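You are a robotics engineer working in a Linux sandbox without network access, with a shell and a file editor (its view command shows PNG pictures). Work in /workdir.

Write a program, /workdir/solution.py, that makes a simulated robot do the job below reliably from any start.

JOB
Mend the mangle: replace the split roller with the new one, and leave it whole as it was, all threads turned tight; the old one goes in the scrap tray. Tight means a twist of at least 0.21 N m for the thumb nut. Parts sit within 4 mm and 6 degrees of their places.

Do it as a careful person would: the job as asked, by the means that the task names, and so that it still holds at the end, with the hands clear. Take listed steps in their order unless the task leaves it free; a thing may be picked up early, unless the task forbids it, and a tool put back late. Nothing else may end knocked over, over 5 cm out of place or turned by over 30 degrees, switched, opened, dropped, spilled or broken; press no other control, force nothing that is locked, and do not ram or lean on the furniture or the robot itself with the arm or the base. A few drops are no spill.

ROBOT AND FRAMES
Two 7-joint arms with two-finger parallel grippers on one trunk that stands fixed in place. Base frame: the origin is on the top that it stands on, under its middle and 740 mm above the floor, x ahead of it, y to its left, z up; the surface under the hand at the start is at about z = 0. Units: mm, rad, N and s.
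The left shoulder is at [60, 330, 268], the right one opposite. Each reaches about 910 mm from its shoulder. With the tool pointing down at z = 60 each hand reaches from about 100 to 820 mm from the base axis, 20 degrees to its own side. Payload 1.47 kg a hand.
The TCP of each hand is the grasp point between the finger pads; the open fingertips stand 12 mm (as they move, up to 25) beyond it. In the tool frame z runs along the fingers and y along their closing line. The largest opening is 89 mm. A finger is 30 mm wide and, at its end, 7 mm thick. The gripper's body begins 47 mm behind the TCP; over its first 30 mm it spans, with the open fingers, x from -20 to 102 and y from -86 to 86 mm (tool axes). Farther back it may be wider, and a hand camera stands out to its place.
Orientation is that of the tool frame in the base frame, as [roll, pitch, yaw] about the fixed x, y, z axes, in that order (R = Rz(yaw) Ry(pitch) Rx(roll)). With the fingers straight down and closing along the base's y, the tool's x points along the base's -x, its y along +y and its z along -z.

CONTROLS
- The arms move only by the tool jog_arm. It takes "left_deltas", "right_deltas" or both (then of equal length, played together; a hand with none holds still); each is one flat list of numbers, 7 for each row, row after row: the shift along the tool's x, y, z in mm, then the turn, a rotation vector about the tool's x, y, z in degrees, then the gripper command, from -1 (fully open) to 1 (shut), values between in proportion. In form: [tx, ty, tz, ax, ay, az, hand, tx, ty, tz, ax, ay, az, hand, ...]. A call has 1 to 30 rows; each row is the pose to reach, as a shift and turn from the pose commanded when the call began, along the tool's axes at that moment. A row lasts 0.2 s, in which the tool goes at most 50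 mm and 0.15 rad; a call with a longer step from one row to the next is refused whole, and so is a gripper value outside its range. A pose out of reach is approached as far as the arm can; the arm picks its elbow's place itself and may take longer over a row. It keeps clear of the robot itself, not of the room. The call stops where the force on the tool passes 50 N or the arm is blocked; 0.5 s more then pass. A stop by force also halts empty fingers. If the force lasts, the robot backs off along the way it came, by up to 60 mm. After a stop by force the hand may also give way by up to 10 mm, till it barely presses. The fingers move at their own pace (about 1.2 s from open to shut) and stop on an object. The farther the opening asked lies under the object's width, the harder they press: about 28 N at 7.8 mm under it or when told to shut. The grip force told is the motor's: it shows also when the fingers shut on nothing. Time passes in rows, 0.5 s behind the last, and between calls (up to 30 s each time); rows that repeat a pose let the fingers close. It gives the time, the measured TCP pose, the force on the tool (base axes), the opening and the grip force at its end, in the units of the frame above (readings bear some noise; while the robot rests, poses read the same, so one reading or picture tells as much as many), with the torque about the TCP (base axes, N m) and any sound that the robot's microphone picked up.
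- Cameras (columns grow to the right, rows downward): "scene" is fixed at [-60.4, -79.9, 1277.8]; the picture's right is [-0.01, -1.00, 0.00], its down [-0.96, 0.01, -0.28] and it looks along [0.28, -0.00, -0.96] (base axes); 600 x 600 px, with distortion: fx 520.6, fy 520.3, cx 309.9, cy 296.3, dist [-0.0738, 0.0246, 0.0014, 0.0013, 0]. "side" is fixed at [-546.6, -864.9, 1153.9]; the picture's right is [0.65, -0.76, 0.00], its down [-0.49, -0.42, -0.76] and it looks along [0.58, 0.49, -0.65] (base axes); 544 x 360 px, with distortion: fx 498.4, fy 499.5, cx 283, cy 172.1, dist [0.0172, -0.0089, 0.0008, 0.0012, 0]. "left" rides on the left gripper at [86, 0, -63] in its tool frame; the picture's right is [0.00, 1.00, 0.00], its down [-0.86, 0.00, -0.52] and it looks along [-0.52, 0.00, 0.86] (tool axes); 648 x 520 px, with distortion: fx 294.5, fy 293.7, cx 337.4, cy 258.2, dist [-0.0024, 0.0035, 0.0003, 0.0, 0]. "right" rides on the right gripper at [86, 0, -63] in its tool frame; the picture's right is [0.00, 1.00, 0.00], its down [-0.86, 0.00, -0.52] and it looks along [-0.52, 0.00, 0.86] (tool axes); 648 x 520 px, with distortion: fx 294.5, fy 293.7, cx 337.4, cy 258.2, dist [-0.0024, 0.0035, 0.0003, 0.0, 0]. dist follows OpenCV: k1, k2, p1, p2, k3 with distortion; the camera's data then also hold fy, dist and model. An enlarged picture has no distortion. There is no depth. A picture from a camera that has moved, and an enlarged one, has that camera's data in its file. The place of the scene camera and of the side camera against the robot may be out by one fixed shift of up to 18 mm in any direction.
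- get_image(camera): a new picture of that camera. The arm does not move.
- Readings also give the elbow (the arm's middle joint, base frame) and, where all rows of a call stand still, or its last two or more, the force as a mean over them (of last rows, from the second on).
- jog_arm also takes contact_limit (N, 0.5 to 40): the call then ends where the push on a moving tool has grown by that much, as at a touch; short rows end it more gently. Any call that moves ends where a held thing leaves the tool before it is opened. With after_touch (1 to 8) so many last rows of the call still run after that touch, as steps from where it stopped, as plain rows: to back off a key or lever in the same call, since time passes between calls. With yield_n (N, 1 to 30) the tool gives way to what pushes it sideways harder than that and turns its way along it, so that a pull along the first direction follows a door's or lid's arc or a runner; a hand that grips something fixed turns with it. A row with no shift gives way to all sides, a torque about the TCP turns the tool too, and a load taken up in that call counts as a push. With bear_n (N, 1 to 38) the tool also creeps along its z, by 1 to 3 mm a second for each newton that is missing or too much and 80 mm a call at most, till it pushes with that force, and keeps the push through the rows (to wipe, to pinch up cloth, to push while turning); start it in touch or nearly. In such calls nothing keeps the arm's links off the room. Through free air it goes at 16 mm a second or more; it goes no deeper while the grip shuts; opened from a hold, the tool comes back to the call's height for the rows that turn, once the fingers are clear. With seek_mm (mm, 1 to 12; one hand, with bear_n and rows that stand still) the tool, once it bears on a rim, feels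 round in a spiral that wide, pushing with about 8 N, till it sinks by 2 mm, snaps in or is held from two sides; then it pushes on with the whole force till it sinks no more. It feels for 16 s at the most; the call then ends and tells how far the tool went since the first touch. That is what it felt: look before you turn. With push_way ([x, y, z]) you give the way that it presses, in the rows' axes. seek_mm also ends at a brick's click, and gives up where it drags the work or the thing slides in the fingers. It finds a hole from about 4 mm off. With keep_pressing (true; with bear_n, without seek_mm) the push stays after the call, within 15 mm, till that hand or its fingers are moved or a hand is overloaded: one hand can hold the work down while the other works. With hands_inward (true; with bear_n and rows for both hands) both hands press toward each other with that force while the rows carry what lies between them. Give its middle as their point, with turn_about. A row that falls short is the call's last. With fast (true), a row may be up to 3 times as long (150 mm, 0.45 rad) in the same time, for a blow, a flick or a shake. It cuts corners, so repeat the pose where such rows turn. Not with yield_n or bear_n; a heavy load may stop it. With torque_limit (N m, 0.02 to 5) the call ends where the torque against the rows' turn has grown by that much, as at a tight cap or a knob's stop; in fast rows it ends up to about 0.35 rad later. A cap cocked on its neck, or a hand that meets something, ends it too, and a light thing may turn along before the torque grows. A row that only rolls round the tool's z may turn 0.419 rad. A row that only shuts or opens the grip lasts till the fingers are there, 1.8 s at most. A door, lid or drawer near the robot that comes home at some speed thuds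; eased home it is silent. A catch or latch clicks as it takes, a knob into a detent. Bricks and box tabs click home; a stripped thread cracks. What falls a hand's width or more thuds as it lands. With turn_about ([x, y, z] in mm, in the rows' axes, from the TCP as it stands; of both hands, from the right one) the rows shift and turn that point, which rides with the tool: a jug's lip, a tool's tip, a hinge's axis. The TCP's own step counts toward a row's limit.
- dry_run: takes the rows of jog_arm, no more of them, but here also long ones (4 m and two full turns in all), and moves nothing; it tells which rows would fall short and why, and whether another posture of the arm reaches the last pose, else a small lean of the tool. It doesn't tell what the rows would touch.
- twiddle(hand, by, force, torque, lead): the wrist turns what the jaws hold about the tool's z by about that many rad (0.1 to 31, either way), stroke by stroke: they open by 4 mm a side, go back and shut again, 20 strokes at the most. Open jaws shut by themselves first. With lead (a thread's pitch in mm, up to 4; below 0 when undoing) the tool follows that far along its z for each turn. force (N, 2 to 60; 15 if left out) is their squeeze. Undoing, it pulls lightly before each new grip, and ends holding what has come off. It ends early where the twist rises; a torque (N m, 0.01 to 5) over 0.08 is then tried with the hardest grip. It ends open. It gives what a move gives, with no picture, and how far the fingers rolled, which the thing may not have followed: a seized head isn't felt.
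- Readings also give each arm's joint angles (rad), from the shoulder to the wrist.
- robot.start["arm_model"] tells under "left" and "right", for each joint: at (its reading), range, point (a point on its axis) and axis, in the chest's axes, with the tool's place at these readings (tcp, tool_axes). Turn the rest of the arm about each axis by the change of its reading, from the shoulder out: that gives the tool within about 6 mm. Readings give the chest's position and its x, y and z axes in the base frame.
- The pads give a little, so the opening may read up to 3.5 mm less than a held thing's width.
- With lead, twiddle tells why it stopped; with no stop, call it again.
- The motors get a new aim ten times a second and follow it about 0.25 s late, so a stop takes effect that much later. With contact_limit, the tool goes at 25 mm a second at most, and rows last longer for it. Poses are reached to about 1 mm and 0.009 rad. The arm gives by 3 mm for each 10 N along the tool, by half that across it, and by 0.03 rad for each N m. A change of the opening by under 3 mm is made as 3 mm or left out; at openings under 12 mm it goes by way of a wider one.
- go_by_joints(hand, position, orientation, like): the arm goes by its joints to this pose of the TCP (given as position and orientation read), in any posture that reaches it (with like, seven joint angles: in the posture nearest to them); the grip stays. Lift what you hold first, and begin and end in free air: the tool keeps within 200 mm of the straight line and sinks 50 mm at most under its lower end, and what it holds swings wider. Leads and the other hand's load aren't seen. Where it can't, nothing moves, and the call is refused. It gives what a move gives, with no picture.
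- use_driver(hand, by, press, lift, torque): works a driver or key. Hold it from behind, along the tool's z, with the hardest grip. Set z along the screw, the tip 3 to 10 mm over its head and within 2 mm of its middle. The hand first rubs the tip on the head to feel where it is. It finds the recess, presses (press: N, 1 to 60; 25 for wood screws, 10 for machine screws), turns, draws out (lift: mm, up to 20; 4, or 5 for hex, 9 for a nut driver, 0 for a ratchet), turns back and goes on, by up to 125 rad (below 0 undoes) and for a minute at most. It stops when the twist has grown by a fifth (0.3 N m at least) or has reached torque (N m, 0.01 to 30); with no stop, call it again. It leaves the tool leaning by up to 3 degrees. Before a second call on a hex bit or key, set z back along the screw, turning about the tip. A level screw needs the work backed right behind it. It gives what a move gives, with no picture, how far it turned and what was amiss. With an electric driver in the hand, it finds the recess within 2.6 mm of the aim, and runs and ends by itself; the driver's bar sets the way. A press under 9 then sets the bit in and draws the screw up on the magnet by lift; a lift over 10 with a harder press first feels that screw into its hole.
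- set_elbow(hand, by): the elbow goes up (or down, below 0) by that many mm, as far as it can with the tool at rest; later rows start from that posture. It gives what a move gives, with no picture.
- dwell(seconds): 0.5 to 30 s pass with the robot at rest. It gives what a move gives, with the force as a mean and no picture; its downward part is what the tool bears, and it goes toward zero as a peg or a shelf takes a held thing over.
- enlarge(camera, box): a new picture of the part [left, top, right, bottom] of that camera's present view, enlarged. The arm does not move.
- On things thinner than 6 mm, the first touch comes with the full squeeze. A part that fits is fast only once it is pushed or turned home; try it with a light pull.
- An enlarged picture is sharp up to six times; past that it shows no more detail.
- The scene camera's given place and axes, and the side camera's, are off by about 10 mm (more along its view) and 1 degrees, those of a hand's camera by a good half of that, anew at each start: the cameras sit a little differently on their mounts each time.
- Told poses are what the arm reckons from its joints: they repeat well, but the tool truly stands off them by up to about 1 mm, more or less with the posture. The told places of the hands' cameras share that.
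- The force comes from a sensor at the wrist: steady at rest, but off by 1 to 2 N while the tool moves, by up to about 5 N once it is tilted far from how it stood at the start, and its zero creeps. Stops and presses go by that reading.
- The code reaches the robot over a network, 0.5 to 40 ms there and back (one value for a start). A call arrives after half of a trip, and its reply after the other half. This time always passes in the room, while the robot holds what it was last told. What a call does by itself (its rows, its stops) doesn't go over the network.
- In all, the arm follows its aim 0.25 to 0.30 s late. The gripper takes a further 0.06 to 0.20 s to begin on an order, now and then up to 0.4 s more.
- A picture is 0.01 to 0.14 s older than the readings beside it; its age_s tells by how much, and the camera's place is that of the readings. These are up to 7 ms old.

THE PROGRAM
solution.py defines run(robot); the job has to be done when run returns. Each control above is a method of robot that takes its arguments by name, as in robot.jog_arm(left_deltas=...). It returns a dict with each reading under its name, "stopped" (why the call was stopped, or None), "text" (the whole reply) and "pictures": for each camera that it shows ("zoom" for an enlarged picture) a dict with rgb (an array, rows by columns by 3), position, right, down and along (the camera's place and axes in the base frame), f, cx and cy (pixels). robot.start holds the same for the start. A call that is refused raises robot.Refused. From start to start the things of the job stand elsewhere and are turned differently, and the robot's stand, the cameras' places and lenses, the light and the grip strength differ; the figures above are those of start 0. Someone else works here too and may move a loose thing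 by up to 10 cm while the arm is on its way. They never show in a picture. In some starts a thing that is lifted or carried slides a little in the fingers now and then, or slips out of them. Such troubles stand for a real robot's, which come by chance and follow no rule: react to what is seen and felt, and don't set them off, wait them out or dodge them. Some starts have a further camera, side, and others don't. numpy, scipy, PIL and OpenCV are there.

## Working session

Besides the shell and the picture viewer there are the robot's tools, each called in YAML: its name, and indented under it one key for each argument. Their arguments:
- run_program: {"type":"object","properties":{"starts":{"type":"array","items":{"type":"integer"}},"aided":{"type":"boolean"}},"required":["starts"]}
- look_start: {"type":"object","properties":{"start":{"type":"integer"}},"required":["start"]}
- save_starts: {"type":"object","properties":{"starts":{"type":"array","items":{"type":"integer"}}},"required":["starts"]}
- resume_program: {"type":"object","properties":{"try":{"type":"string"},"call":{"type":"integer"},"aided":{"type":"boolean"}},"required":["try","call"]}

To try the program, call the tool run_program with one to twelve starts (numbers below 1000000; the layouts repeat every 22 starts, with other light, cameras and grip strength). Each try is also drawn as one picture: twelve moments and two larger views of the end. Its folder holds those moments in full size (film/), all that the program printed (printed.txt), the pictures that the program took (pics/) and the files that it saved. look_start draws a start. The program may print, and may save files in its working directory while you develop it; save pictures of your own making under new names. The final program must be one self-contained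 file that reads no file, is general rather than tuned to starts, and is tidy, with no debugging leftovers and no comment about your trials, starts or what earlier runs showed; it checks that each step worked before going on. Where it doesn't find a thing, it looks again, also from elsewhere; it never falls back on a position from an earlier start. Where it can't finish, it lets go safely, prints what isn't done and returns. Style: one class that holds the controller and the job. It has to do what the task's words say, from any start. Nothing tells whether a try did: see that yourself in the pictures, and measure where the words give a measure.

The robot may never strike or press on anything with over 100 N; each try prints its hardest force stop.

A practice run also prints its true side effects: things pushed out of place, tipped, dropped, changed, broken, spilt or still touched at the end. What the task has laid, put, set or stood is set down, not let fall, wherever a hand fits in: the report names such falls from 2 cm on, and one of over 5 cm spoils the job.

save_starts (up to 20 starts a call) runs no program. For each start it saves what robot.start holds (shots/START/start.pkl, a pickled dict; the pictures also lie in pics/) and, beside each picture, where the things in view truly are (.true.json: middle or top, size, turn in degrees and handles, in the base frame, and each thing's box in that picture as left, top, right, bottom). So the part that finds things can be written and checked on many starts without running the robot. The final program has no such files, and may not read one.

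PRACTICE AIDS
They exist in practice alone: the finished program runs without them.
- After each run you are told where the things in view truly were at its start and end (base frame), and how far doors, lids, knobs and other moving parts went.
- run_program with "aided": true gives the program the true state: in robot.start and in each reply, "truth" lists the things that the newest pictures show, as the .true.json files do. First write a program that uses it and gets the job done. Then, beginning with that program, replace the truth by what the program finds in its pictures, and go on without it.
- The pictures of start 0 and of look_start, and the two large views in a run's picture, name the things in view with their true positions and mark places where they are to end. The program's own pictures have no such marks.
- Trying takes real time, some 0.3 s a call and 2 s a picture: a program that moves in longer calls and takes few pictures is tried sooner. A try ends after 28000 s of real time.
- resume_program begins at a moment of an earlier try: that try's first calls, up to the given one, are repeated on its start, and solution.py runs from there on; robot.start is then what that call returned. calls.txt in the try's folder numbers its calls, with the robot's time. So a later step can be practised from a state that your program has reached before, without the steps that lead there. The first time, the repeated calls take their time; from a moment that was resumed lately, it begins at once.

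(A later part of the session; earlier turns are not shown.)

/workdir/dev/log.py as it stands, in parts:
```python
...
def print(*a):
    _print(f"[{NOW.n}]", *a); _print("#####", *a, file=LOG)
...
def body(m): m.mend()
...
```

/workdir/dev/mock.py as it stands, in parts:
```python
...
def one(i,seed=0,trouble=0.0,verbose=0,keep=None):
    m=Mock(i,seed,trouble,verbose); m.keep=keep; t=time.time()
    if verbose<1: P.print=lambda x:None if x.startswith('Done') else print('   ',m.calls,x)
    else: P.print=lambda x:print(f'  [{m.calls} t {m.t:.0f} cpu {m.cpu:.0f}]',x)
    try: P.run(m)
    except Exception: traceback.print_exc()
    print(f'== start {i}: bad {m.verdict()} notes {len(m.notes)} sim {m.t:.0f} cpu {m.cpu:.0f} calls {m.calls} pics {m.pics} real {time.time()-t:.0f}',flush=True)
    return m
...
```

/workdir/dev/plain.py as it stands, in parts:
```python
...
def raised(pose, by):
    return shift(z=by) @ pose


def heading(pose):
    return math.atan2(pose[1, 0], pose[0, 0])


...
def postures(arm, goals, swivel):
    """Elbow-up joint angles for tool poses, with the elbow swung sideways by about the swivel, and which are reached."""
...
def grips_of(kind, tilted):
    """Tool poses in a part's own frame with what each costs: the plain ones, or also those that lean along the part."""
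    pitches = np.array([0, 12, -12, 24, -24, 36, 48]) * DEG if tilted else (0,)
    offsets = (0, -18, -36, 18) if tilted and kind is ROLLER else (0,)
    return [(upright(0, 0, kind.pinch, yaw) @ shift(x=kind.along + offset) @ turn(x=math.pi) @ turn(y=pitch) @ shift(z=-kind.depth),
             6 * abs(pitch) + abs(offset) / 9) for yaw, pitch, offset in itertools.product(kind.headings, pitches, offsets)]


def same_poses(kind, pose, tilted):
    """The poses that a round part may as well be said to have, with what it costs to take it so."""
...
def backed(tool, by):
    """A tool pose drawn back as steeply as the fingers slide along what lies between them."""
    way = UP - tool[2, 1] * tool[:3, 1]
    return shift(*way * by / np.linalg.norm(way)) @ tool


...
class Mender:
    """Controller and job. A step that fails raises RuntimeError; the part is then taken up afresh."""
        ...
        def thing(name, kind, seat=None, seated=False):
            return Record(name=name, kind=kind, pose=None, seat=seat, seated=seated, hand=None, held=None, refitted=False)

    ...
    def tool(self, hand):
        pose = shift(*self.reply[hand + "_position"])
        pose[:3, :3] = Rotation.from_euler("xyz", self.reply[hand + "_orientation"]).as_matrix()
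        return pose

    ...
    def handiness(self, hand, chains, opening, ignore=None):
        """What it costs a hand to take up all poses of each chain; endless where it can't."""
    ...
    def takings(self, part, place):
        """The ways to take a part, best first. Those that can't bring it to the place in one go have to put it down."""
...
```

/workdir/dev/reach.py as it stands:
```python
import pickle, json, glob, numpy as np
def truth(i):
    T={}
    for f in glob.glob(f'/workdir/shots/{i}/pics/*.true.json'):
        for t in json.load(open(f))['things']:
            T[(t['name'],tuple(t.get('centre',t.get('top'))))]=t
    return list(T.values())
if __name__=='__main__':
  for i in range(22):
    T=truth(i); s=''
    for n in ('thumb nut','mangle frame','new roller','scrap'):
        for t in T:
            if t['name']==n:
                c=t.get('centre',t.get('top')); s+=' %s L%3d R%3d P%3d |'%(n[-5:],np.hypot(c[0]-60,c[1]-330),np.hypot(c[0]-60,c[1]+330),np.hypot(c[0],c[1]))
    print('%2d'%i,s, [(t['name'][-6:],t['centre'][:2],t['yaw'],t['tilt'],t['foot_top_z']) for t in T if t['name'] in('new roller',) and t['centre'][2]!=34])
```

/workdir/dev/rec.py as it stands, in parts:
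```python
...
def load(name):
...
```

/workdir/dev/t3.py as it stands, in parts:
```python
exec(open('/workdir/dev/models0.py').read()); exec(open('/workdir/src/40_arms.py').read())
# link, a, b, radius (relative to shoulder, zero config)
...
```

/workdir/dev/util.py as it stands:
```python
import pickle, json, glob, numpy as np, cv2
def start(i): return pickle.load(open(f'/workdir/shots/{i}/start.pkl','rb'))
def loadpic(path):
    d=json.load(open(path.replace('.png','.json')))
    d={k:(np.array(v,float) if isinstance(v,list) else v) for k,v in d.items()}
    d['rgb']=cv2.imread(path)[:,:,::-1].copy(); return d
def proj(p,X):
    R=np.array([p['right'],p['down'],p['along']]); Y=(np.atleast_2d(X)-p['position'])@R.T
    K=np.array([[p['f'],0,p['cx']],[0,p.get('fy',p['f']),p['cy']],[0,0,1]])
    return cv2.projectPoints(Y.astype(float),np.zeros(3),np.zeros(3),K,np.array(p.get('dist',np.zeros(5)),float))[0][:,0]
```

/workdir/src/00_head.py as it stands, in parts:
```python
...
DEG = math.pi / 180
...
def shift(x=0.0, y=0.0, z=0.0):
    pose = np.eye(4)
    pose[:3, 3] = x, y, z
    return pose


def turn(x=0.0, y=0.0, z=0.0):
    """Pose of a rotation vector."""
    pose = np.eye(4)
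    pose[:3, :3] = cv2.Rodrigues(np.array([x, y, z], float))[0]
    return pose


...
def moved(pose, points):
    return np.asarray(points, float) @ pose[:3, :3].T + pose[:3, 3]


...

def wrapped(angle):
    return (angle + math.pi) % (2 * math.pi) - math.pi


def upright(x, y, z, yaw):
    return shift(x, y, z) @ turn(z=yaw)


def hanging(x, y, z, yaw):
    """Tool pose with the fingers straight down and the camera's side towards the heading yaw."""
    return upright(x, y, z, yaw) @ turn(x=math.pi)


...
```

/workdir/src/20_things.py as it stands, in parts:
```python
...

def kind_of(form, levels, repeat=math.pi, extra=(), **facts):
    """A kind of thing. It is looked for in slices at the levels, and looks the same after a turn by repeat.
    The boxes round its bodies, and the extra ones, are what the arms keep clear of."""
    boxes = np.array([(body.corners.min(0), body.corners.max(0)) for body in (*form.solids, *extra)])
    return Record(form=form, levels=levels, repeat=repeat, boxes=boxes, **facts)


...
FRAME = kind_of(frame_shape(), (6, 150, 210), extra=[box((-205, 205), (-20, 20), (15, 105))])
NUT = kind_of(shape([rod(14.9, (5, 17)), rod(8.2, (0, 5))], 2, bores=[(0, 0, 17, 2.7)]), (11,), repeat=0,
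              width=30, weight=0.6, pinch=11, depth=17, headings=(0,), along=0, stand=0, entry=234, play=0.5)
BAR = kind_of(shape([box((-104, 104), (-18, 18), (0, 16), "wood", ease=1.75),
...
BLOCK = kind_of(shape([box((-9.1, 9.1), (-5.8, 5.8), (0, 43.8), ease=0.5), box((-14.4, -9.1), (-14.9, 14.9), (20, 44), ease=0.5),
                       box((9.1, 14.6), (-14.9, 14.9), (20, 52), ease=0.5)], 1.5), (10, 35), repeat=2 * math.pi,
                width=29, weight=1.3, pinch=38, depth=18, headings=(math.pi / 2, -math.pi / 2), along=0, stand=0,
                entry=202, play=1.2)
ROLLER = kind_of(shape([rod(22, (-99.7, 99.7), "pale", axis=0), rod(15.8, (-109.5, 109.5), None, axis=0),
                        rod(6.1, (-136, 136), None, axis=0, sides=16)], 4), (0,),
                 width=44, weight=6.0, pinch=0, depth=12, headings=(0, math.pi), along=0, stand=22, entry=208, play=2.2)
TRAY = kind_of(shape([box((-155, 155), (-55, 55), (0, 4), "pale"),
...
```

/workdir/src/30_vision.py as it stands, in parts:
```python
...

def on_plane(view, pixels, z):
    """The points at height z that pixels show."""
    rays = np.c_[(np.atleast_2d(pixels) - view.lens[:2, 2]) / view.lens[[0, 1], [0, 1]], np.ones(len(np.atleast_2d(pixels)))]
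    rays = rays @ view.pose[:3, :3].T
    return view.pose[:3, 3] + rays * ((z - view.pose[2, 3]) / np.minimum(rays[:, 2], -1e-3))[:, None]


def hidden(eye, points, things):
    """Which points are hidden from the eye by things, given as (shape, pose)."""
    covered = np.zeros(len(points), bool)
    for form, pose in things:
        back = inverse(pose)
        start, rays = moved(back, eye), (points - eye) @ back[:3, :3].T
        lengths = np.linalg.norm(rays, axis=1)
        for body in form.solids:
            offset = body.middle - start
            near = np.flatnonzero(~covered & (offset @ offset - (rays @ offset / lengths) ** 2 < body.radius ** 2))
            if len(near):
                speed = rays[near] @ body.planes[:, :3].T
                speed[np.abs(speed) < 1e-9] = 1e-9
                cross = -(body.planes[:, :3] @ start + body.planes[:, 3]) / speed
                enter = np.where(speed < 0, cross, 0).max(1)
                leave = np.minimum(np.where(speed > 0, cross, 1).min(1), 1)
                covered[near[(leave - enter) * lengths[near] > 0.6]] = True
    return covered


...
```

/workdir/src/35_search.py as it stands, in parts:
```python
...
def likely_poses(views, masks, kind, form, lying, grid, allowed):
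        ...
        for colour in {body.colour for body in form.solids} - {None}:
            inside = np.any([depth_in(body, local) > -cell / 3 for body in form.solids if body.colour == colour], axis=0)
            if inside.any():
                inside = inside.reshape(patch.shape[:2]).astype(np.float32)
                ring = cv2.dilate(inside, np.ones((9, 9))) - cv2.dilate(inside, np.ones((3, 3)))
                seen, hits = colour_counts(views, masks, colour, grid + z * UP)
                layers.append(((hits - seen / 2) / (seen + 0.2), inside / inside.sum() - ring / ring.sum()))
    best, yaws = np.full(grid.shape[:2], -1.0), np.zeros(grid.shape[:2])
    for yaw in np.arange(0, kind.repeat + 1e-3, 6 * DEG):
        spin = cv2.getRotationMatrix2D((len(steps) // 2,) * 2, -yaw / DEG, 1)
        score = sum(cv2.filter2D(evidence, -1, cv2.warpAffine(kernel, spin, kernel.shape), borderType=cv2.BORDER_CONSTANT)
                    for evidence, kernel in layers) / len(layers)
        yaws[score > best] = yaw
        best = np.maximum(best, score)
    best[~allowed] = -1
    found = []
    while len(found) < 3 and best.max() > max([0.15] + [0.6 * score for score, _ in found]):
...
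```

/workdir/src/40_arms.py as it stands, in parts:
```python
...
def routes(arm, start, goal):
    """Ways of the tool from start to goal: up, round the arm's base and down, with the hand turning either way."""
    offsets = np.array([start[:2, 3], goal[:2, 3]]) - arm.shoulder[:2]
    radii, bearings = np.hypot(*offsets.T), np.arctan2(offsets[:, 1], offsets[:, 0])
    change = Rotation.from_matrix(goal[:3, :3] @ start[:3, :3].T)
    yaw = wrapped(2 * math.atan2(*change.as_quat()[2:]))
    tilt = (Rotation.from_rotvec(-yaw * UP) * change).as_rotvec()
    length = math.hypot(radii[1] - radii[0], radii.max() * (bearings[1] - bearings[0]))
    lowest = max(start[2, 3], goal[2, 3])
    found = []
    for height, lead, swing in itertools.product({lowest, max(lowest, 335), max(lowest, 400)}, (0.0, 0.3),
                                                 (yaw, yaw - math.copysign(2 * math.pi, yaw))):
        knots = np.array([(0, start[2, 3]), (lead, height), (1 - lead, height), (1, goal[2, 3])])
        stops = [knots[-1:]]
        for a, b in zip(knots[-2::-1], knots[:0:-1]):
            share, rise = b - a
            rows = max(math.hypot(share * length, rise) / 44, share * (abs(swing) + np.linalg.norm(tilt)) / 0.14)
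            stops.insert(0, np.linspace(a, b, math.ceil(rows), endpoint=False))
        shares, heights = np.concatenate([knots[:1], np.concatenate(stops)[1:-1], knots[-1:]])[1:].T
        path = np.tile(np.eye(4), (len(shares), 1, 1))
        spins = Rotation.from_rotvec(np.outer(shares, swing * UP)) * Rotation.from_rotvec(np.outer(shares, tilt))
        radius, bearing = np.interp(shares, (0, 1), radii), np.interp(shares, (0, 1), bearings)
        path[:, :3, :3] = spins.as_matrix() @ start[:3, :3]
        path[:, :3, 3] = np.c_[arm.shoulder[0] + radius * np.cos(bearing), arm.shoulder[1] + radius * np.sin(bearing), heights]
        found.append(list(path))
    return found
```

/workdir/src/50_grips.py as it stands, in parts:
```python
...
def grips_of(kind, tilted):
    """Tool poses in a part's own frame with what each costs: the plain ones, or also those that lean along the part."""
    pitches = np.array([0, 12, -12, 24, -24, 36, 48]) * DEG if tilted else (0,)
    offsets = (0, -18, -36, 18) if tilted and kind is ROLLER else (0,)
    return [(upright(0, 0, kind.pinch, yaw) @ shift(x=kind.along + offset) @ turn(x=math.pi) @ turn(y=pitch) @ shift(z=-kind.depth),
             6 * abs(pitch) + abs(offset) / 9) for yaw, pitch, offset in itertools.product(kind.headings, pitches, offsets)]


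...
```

View /workdir/runs/014_start4/film.png

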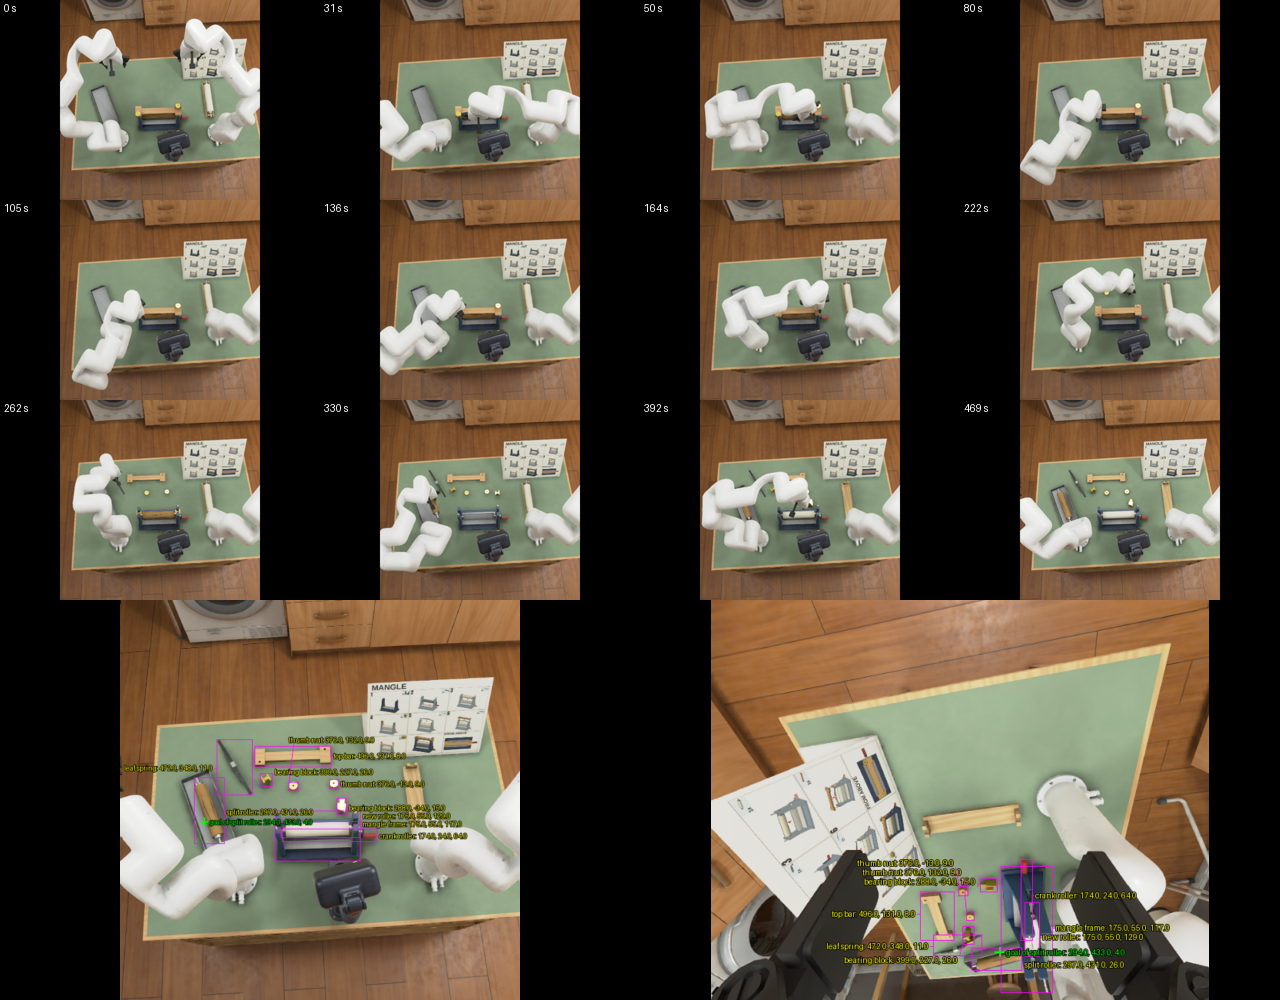

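```bash
cd /workdir; python3 - <<'E'
import pickle
r=pickle.load(open('runs/014_start4/record.pkl','rb'))
for n in list(range(165,182))+[186,225]:
    rep=r['replies'][n]
    print(n,rep['name'],rep.get('t'),[ (t['centre'],t['yaw'],t.get('tilt')) for t in rep.get('truth',[]) if t['name']=='bearing block'], [l for l in rep['text'].split('\n') if 'ound' in l or 'heard' in l or 'micro' in l])
print(r['replies'][173]['text'])
E
ls runs/014_start4/pics | sed -n 1,200p | tr '\n' ' '; cat dev/rec.py
```

```text
165 jog_arm 366.4 [([399.0, 227.0, 26.0], 118.0, 0), ([351.0, -84.0, 26.0], -92.0, 0)] []
166 jog_arm 367.6 [([399.0, 227.0, 26.0], 118.0, 0), ([351.0, -84.0, 26.0], -92.0, 0)] []
167 get_image None [([399.0, 227.0, 26.0], 118.0, 0), ([351.0, -84.0, 26.0], -92.0, 0)] []
168 jog_arm 371.3 [([399.0, 227.0, 26.0], 118.0, 0), ([351.0, -84.0, 26.0], -92.0, 0)] []
169 get_image None [([399.0, 227.0, 26.0], 118.0, 0), ([351.0, -84.0, 26.0], -92.0, 0)] []
170 dry_run None [([399.0, 227.0, 26.0], 118.0, 0), ([351.0, -84.0, 26.0], -92.0, 0)] []
171 jog_arm 372.5 [([399.0, 227.0, 26.0], 118.0, 0), ([321.0, -41.0, 26.0], -97.0, 5)] []
172 jog_arm 375.0 [([399.0, 227.0, 26.0], 118.0, 0), ([288.0, -34.0, 15.0], -100.0, 90)] []
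173 jog_arm 376.4 [([399.0, 227.0, 26.0], 118.0, 0), ([288.0, -34.0, 15.0], -100.0, 90)] []
174 jog_arm 377.9 [([399.0, 227.0, 26.0], 118.0, 0), ([288.0, -34.0, 15.0], -100.0, 90)] []
175 jog_arm 378.9 [([399.0, 227.0, 26.0], 118.0, 0), ([288.0, -34.0, 15.0], -100.0, 90)] []
176 jog_arm 380.1 [([399.0, 227.0, 26.0], 118.0, 0), ([288.0, -34.0, 15.0], -100.0, 90)] []
177 get_image None [([399.0, 227.0, 26.0], 118.0, 0), ([288.0, -34.0, 15.0], -100.0, 90)] []
178 jog_arm 381.8 [([399.0, 227.0, 26.0], 118.0, 0), ([288.0, -34.0, 15.0], -100.0, 90)] []
179 get_image None [([399.0, 227.0, 26.0], 118.0, 0), ([288.0, -34.0, 15.0], -100.0, 90)] []
180 jog_arm 384.9 [([399.0, 227.0, 26.0], 118.0, 0), ([288.0, -34.0, 15.0], -100.0, 90)] []
181 get_image None [([399.0, 227.0, 26.0], 118.0, 0), ([288.0, -34.0, 15.0], -100.0, 90)] []
186 get_image None [([399.0, 227.0, 26.0], 118.0, 0), ([288.0, -34.0, 15.0], -100.0, 90)] []
225 jog_arm 468.8 [([399.0, 227.0, 26.0], 118.0, 0), ([288.0, -34.0, 15.0], -100.0, 90)] []
t: 376.4
left_position: [351.1, -84.5, 56.0]
left_orientation: [3.14, 0.0, -0.021]
left_force: [-0.3, -0.3, 0.5]
left_mean force: [-0.45, -0.22, 0.3]
left_ft_torque: [0.04, -0.05, 0.0]
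left_width: 0.0
left_finger_force: 16.3
left_joint angles: [1.171, 0.382, -0.218, 2.091, 0.133, 0.679, 0.845]
left_elbow: [131.8, 190.1, 520.9]
right_position: [250.5, -580.3, 449.4]
right_orientation: [3.141, -0.004, -1.74]
right_force: [-0.2, 0.0, 0.0]
right_mean force: [-0.28, -0.07, -0.18]
right_ft_torque: [-0.02, -0.04, 0.01]
right_width: 88.9
right_finger_force: 0.0
right_joint angles: [-0.56, -0.478, -0.232, 1.834, -0.112, 1.772, 0.951]
right_elbow: [-21.8, -293.0, 552.1]
left joints allow a turn about the tool's z of: [4.712, -2.793]
chest position: [-0.1, -0.1, 268.1]
chest axes: [[1.0, 0.0, 0.0], [0.0, 1.0, 0.0], [0.0, 0.0, 1.0]]
000_left.json 000_left.png 000_right.json 000_right.png 000_scene.json 000_scene.png 000_side.json 000_side.png 007_left.json 007_left.png 008_right.json 008_right.png 011_right.json 011_right.png 013_right.json 013_right.png 016_right.json 016_right.png 022_left.json 022_left.png 026_left.json 026_left.png 028_left.json 028_left.png 031_left.json 031_left.png 035_right.json 035_right.png 038_left.json 038_left.png 041_left.json 041_left.png 069_left.json 069_left.png 077_left.json 077_left.png 099_left.json 099_left.png 106_left.json 106_left.png 115_left.json 115_left.png 122_left.json 122_left.png 133_left.json 133_left.png 139_left.json 139_left.png 148_left.json 148_left.png 155_left.json 155_left.png 163_left.json 163_left.png 170_left.json 170_left.png 179_left.json 179_left.png 184_left.json 184_left.png 186_left.json 186_left.png 194_left.json 194_left.png 200_left.json 200_left.png 203_left.json 203_left.png 211_left.json 211_left.png 213_left.json 213_left.png 215_left.json 215_left.png 219_left.json 219_left.png 221_left.json 221_left.png 223_left.json 223_left.png 228_right.json 228_right.png 231_left.json 231_left.png 233_left.json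 233_left.png 237_left.json 237_left.png 241_right.json 241_right.png 244_left.json 244_left.png 250_left.json 250_left.png import sys,pickle,glob,json,numpy as np,cv2
sys.path.insert(0,'/workdir/dev')
from plain import *
from util import loadpic
np.set_printoptions(precision=2,suppress=True,linewidth=200)
def load(name):
    d=glob.glob(f'/workdir/runs/{name}*')[0]; r=Record(**pickle.load(open(d+'/record.pkl','rb'))); r.dir=d
    first=r.replies[0].get('first',0)
    files=sorted(f for f in glob.glob(d+'/pics/*.png') if not f.split('/')[-1].startswith('000'))
    calls=[i+first for i,x in enumerate(r.replies) if x.get('name') in('get_image','enlarge')]
    files=files[len(files)-len(calls):]
    r.files={(c,r.replies[c-first]['kw']['camera']):f for c,f in zip(calls,files)}
    for h in HANDS: r.files[0,h]=f'{d}/pics/000_{h}.png'
    r.first=first
    return r
def tool_of(x,h):
    p=shift(*x[h+'_position']); p[:3,:3]=Rotation.from_euler('xyz',x[h+'_orientation']).as_matrix(); return p
def reading(r,c):
    c-=r.first
    while 'left_position' not in r.replies[c]: c-=1
    return r.replies[c]
def overlay(r,f,scale=1.5,crop=False,k=0):
    c,h,pose,px,out=f['views'][k]; v=view_of(loadpic(r.files[c,h]))
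    im=cv2.resize(v.rgb,None,fx=scale,fy=scale,interpolation=cv2.INTER_CUBIC)
    for q,o in zip(px,out): cv2.circle(im,tuple(int(v) for v in np.rint(((q+0.5)*scale-0.5)*16)),12,(255,0,0) if o else (255,0,255),-1,cv2.LINE_AA,4)
    if crop and len(px):
        a=np.maximum((px.min(0)-25)*scale,0).astype(int); b=((px.max(0)+25)*scale).astype(int); im=im[a[1]:b[1],a[0]:b[0]].copy()
    cv2.putText(im,'%d %s %s %.2f n%d'%(c,f['name'],f['who'][-8:],f['share'],f['count']),(3,14),0,0.5,(255,255,0),1)
    return im
def sheet(ims,cols,path='/workdir/pics/m.png'):
    h=max(i.shape[0] for i in ims); w=max(i.shape[1] for i in ims); ims=[np.pad(i,((0,h-i.shape[0]),(0,w-i.shape[1]),(0,0))) for i in ims]
    while len(ims)%cols: ims.append(ims[0]*0)
    cv2.imwrite(path,np.vstack([np.hstack(ims[i:i+cols]) for i in range(0,len(ims),cols)])[:,:,::-1])
if __name__=='__main__':
    r=load(sys.argv[1]); scale=float(sys.argv[2]); cols=int(sys.argv[3]); ims=[]
    for a in sys.argv[4:]:
        c,_,name=a.partition(':'); crop=name.endswith('+'); name=name.rstrip('+')
        fs=[f for f in r.fits if f['n']==int(c) and f['name'].startswith(name)]
        if fs:
            f=max(fs,key=lambda f:f['share']); ims+=[overlay(r,f,scale,crop,k) for k in range(len(f['views']))]
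        else: ims.append(cv2.resize(loadpic([v for k,v in r.files.items() if k[0]==int(c)][0])['rgb'],None,fx=scale,fy=scale))
    sheet(ims,cols)
```

```bash
cd /workdir; python3 dev/rec.py 014 1 3 169:x 177:x 179:x 181:x 184:x 133:x
```

```text
(no output)
```

View /workdir/pics/m.png

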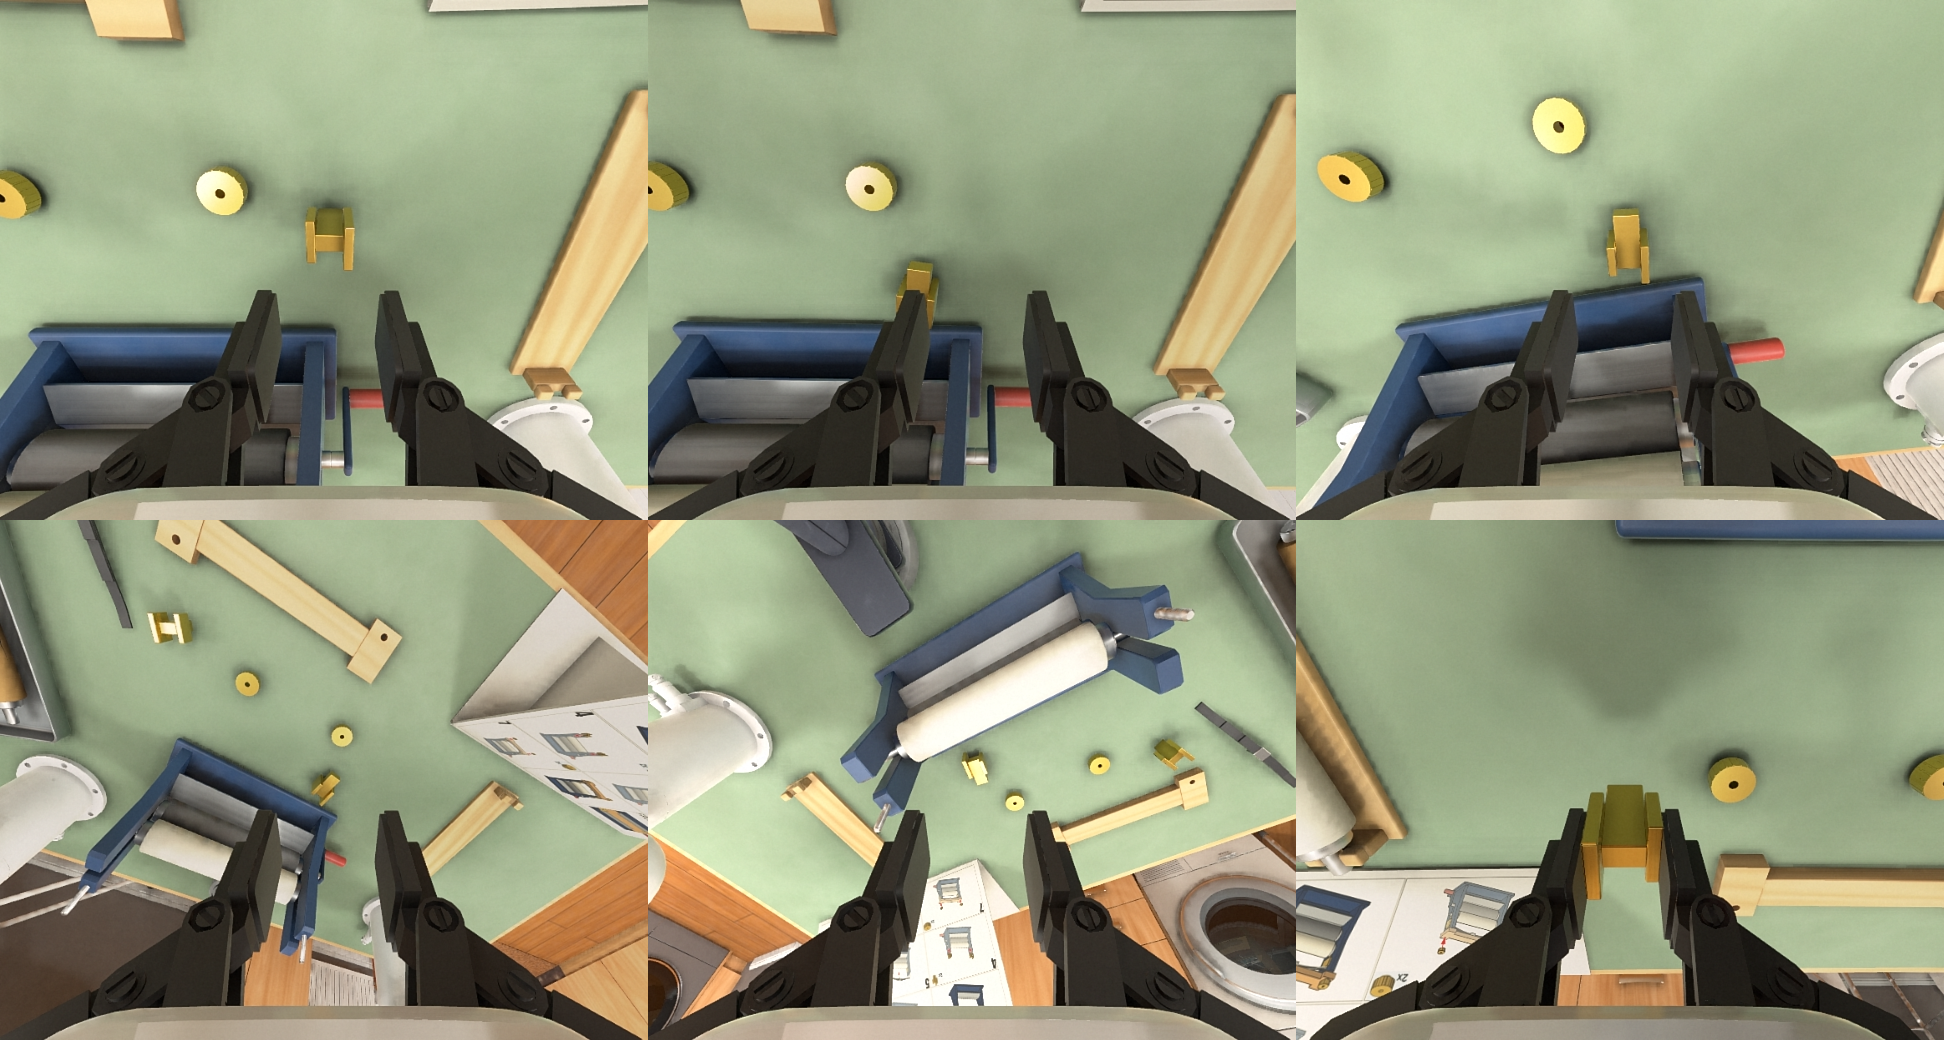

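```bash
cd /workdir; cat > /tmp/d12.py <<'E'
import sys; sys.path.insert(0,'/workdir/dev')
import mock, numpy as np
from mock import P
orig=P.Mender.approach
def ap(self,part,place):
    try: return orig(self,part,place)
    except RuntimeError as e:
        if 'no hand' in str(e):
            for t in self.things: print(t.name,t.pose[:3,3].round(),round(P.heading(t.pose)/P.DEG))
            ts=self.takings(part,place)
            print(len(ts))
            for t in ts[:10]:
                print(t.hand,round(t.cost,1),t.direct,t.chain[2][:3,3].round(),t.chain[2][:3,2].round(2),round(P.heading(t.chain[2])/P.DEG))
            for h in P.HANDS:
                kind=part.kind
                for tilted in (False,True):
                    opts=[(pose@g) for g,c in P.grips_of(kind,tilted) for pose,_ in P.same_poses(kind,part.pose,tilted)]
                    for name,ch in (('grip',[[o] for o in opts]),('25',[[P.backed(o,25)] for o in opts]),('80',[[P.backed(o,80)] for o in opts]),('lift',[[P.raised(o,60)] for o in opts])):
                        c=self.handiness(h,ch,kind.width+12,part); r=np.any([P.postures(self.arms[h],[x[0] for x in ch],s)[1] for s in P.SWIVELS],axis=0)
                        print(h,tilted,name,'reach',r.sum(),'ok',np.isfinite(c).sum(),'of',len(c))
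            import pickle
            raise SystemExit
        raise
P.Mender.approach=ap
mock.one(int(sys.argv[1]))
E
export OMP_NUM_THREADS=1; (python3 /tmp/d12.py 12 > /tmp/o12 2>&1 &); python3 /tmp/d12.py 16; sleep 5; cat /tmp/o12
```

```text
mangle [ 482. -115.   -0.] 15
scrap tray [143.  45.   0.] 85
roller rest [850.  49.  -0.] 90
leaflet [894. 312.   2.] -1
first thumb nut [399.  84.   0.] 75
second thumb nut [304.  37.   0.] 45
top bar [ 592. -276.    0.] 15
leaf spring [400. 180.   0.] -15
first bearing block [280. 133.   0.] 15
second bearing block [ 376. -324.    0.] 165
split roller [143.  45.  26.] 85
new roller [856.  50.  30.] 91
0
left False grip reach 0 ok 0 of 2
left False 25 reach 0 ok 0 of 2
left False 80 reach 0 ok 0 of 2
left False lift reach 0 ok 0 of 2
left True grip reach 18 ok 0 of 504
left True 25 reach 38 ok 36 of 504
left True 80 reach 63 ok 63 of 504
left True lift reach 26 ok 24 of 504
right False grip reach 0 ok 0 of 2
right False 25 reach 0 ok 0 of 2
right False 80 reach 0 ok 0 of 2
right False lift reach 0 ok 0 of 2
right True grip reach 0 ok 0 of 504
right True 25 reach 2 ok 1 of 504
right True 80 reach 27 ok 20 of 504
right True lift reach 0 ok 0 of 504
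   !! call 153 t 322 left link 6 hits new by 1.5
   !! call 153 t 323 left link 6 hits new by 2.0
mangle [429. -62.  -0.] 6
scrap tray [180.  50.  -0.] 95
roller rest [850.  49.  -0.] 90
leaflet [900. 314.   1.] 0
first thumb nut [ 544. -252.    0.] 66
second thumb nut [ 424. -276.    0.] 66
top bar [429. -62. 202.] 6
leaf spring [429. -62. 178.] 6
first bearing block [548. -49. 134.] 6
second bearing block [310. -74. 134.] -174
split roller [180.  50.  26.] 95
new roller [429. -62. 129.] 6
24
left 16.1 True [ 424. -276.   28.] [ 0. -0. -1.] 6
left 16.1 True [ 424. -276.   28.] [-0. -0. -1.] -24
left 16.1 True [ 424. -276.   28.] [ 0. -0. -1.] 36
left 16.2 True [ 424. -276.   28.] [ 0. -0. -1.] 66
left 16.2 True [ 424. -276.   28.] [-0. -0. -1.] -54
left 17.0 True [ 424. -276.   28.] [ 0.  0. -1.] 96
left 17.0 True [ 424. -276.   28.] [-0. -0. -1.] -84
left 17.8 True [ 424. -276.   28.] [-0.  0. -1.] -114
left 18.2 True [ 424. -276.   28.] [ 0.  0. -1.] 126
left 18.5 True [ 424. -276.   28.] [ 0.  0. -1.] 156
left False grip reach 12 ok 12 of 12
left False 25 reach 12 ok 12 of 12
left False 80 reach 12 ok 12 of 12
left False lift reach 12 ok 12 of 12
left True grip reach 49 ok 26 of 84
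left True 25 reach 50 ok 34 of 84
left True 80 reach 51 ok 45 of 84
left True lift reach 50 ok 42 of 84
right False grip reach 12 ok 12 of 12
right False 25 reach 12 ok 12 of 12
right False 80 reach 12 ok 12 of 12
right False lift reach 12 ok 12 of 12
right True grip reach 84 ok 36 of 84
right True 25 reach 84 ok 81 of 84
right True 80 reach 84 ok 82 of 84
right True lift reach 84 ok 81 of 84
```

```bash
cd /workdir; python3 dev/reach.py
```

```text
 0  b nut L182 R491 P199 | b nut L425 R277 P195 | frame L304 R380 P155 | oller L768 R250 P500 | scrap L287 R756 P506 | []
 1  b nut L144 R706 P414 | b nut L292 R506 P301 | frame L196 R601 P340 | oller L598 R235 P356 | scrap L361 R901 P634 | [('roller', [273.0, -229.0], -72.0, 0, [8.0, 52.0])]
 2  b nut L171 R717 P432 | b nut L264 R483 P257 | frame L186 R599 P334 | oller L648 R300 P430 | scrap L337 R859 P598 | []
 3  b nut L239 R473 P224 | b nut L466 R251 P225 | frame L350 R358 P190 | oller L674 R241 P424 | scrap L261 R782 P514 | []
 4  b nut L182 R515 P236 | b nut L416 R296 P202 | frame L298 R401 P183 | oller L674 R241 P424 | scrap L255 R798 P523 | []
 5  b nut L216 R458 P176 | b nut L459 R271 P235 | frame L337 R356 P168 | oller L782 R189 P487 | scrap L258 R685 P440 | [('roller', [216.0, -437.0], 83.0, 4, [-3.0, 62.0])]
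 6  b nut L519 R300 P320 | b nut L560 R541 P501 | frame L527 R421 P403 | oller L864 R848 P850 | scrap L291 R389 P151 | [('roller', [850.0, -21.0], 160.0, 0, [8.0, 52.0])]
 7  b nut L323 R346 P117 | b nut L561 R202 P304 | frame L441 R256 P195 | oller L821 R220 P526 | scrap L285 R666 P437 | [('roller', [226.0, -475.0], -69.0, 0, [8.0, 52.0])]
 8  b nut L255 R424 P163 | b nut L498 R239 P256 | frame L377 R322 P178 | oller L739 R290 P494 | scrap L307 R736 P499 | []
 9  b nut L261 R416 P157 | b nut L505 R238 P263 | frame L383 R317 P180 | oller L768 R250 P500 | scrap L234 R707 P447 | []
10  b nut L524 R331 P343 | b nut L673 R547 P576 | frame L591 R435 P458 | oller L849 R800 P816 | scrap L287 R405 P176 | []
11  b nut L236 R573 P333 | b nut L383 R332 P199 | frame L294 R453 P246 | oller L648 R300 P430 | scrap L355 R898 P630 | []
12  b nut L493 R345 P325 | b nut L603 R572 P546 | frame L537 R456 P433 | oller L838 R876 P851 | scrap L304 R398 P186 | []
13  b nut L265 R499 P276 | b nut L444 R258 P201 | frame L344 R379 P208 | oller L648 R300 P430 | scrap L315 R856 P587 | []
14  b nut L255 R425 P167 | b nut L499 R250 P265 | frame L377 R327 P185 | oller L768 R250 P500 | scrap L242 R737 P474 | []
15  b nut L327 R347 P130 | b nut L564 R229 P321 | frame L445 R267 P212 | oller L768 R250 P500 | scrap L260 R740 P483 | []
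16  b nut L583 R352 P405 | b nut L662 R595 P596 | frame L612 R474 P495 | oller L838 R876 P851 | scrap L296 R384 P149 | []
17  b nut L162 R572 P294 | b nut L363 R334 P173 | frame L253 R453 P209 | oller L674 R241 P424 | scrap L281 R816 P546 | []
18  b nut L324 R357 P147 | b nut L568 R202 P311 | frame L446 R264 P211 | oller L810 R218 P517 | scrap L259 R648 P411 | [('roller', [235.0, -461.0], -94.0, 4, [-3.0, 61.0])]
19  b nut L336 R340 P134 | b nut L575 R223 P328 | frame L454 R260 P218 | oller L864 R294 P583 | scrap L274 R601 P378 | []
20  b nut L228 R480 P225 | b nut L457 R256 P219 | frame L340 R365 P185 | oller L768 R250 P500 | scrap L257 R656 P416 | []
21  b nut L211 R472 P195 | b nut L453 R274 P230 | frame L332 R366 P175 | oller L674 R241 P424 | scrap L265 R820 P542 | []
```

```bash
cd /workdir; cp -r src /tmp/src_bak1; python3 - <<'E'
import re
def sub(path, old, new, count=1):
    s=open(path).read()
    assert old in s, (path, old)
    open(path,'w').write(s.replace(old,new,count))

# ---- head
sub('src/00_head.py','''def wrapped(angle):''','''def tilt(pose):
    return math.acos(np.clip(pose[2, 2], -1, 1))


def wrapped(angle):''')

# ---- things
sub('src/20_things.py','''def kind_of(form, levels, repeat=math.pi, extra=(), **facts):
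    """A kind of thing. It is looked for in slices at the levels, and looks the same after a turn by repeat.
    The boxes round its bodies, and the extra ones, are what the arms keep clear of."""
    boxes = np.array([(body.corners.min(0), body.corners.max(0)) for body in (*form.solids, *extra)])
    return Record(form=form, levels=levels, repeat=repeat, boxes=boxes, **facts)
''','''def kind_of(form, levels, repeat=math.pi, extra=(), tumbles=(), **facts):
    """A kind of thing. It is looked for in slices at the levels, and looks the same after a turn by repeat.
    The boxes round its bodies, and the extra ones, are what the arms keep clear of. Its rests are the poses in
    which it can lie on the table: upright, and after each of the tumbles (degrees about its x and y)."""
    boxes = np.array([(body.corners.min(0), body.corners.max(0)) for body in (*form.solids, *extra)])
    turns = [turn(*np.radians(tumble)) for tumble in ((0, 0), *tumbles)]
    rests = [raised(pose, -moved(pose, form.corners)[:, 2].min()) for pose in turns]
    return Record(form=form, levels=levels, repeat=repeat, boxes=boxes, rests=rests, **facts)
''')
s=open('src/20_things.py').read()
s=s.replace(' stand=0,','').replace(' stand=22,','')
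s=s.replace('''(11,), repeat=0,
              width=30,''','''(11,), repeat=0,
              tumbles=((90, 0), (180, 0)), width=30,''')
s=s.replace('''repeat=2 * math.pi,
                width=29, weight=1.3, pinch=38, depth=18, headings=(math.pi / 2, -math.pi / 2), along=0,
                entry=202, play=1.2)''','''repeat=2 * math.pi,
                tumbles=((90, 0), (-90, 0), (0, 90), (0, -90), (0, -161.2)), width=29, weight=1.3, pinch=38, depth=18,
                headings=(math.pi / 2, -math.pi / 2), along=0, entry=202, play=1.2)''')
open('src/20_things.py','w').write(s)

# ---- vision
s=open('src/30_vision.py').read()
a=s.index('def on_plane'); b=s.index('def hidden')
open('src/30_vision.py','w').write(s[:a]+s[b:])
sub('src/35_search.py','np.arange(0, kind.repeat + 1e-3, 6 * DEG)','np.arange(0, (2 * math.pi if tilt(lying) > 0.5 else kind.repeat) + 1e-3, 6 * DEG)')

# ---- routes
sub('src/40_arms.py','''    tilt = (Rotation''','''    lean = (Rotation''')
sub('src/40_arms.py','np.linalg.norm(tilt)','np.linalg.norm(lean)')
sub('src/40_arms.py','np.outer(shares, tilt)','np.outer(shares, lean)')
sub('src/40_arms.py','''    for height, lead, swing in itertools.product({lowest, max(lowest, 335), max(lowest, 400)}, (0.0, 0.3),
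                                                 (yaw, yaw - math.copysign(2 * math.pi, yaw))):
        knots = np.array([(0, start[2, 3]), (lead, height), (1 - lead, height), (1, goal[2, 3])])''','''    for height, (up, down), swing in itertools.product({lowest, max(lowest, 335), max(lowest, 400)}, ((0, 1), (0.3, 0.7), (0, 0.3), (0.7, 1)),
                                                       (yaw, yaw - math.copysign(2 * math.pi, yaw))):
        knots = np.array([(0, start[2, 3]), (up, height), (down, height), (1, goal[2, 3])])''')

# ---- grips
sub('src/50_grips.py','''    return [(upright(0, 0, kind.pinch, yaw) @ shift(x=kind.along + offset) @ turn(x=math.pi) @ turn(y=pitch) @ shift(z=-kind.depth),
             6 * abs(pitch) + abs(offset) / 9) for yaw, pitch, offset in itertools.product(kind.headings, pitches, offsets)]
''','''    return [(hanging(0, 0, kind.pinch, yaw) @ shift(x=kind.along + offset) @ turn(y=pitch) @ shift(z=-kind.depth - 10 * abs(pitch)),
             6 * abs(pitch) + abs(offset) / 9) for yaw, pitch, offset in itertools.product(kind.headings, pitches, offsets)]


def is_steep(tool):
    """Whether a hand points down enough to work on the table, with its closing line level."""
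    return tool[2, 2] < -0.55 and abs(tool[2, 1]) < 0.1


def best_rest(kind, grip):
    """The most upright way in which a part can be set down with a grip."""
    return min(kind.rests, key=lambda rest: tilt(rest) + 10 * (not is_steep(rest @ grip)))


def righting_grips(kind, pose):
    """Tool poses in the frame of a toppled part. Those cost least with which it can be set down most upright."""
    grips = []
    for yaw, pitch, offset in itertools.product(np.arange(4) * 90 * DEG, np.arange(5, 360, 10) * DEG, (0, -10)):
        grip = hanging(0, 0, kind.pinch - 3, yaw) @ turn(y=pitch) @ shift(x=-offset, z=-20)
        if is_steep(pose @ grip) and (pose @ grip)[2, 0] > -0.1:
            grips.append((grip, 15 * tilt(best_rest(kind, grip)) + abs(offset) / 10))
    return sorted(grips, key=lambda entry: entry[1])
''')
E
grep -n "stand" src/*.py | grep -v "stands\|can stand"
```

```text
src/20_things.py:37:    """How far the fingertips stand beyond the TCP."""
src/40_arms.py:48:    """The robot's own arm model, turned back to where all joints stand at zero."""
src/60_mender.py:56:                part.hand, part.pose = None, upright(*part.pose[:2, 3], part.kind.stand, heading(part.pose))
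src/60_mender.py:305:        lying = shift(z=getattr(kind, "stand", 0) + 8 * (kind is ROLLER))
src/60_mender.py:467:                    places.append((upright(*spot[:2], part.kind.stand, yaw), costs.min()))
```

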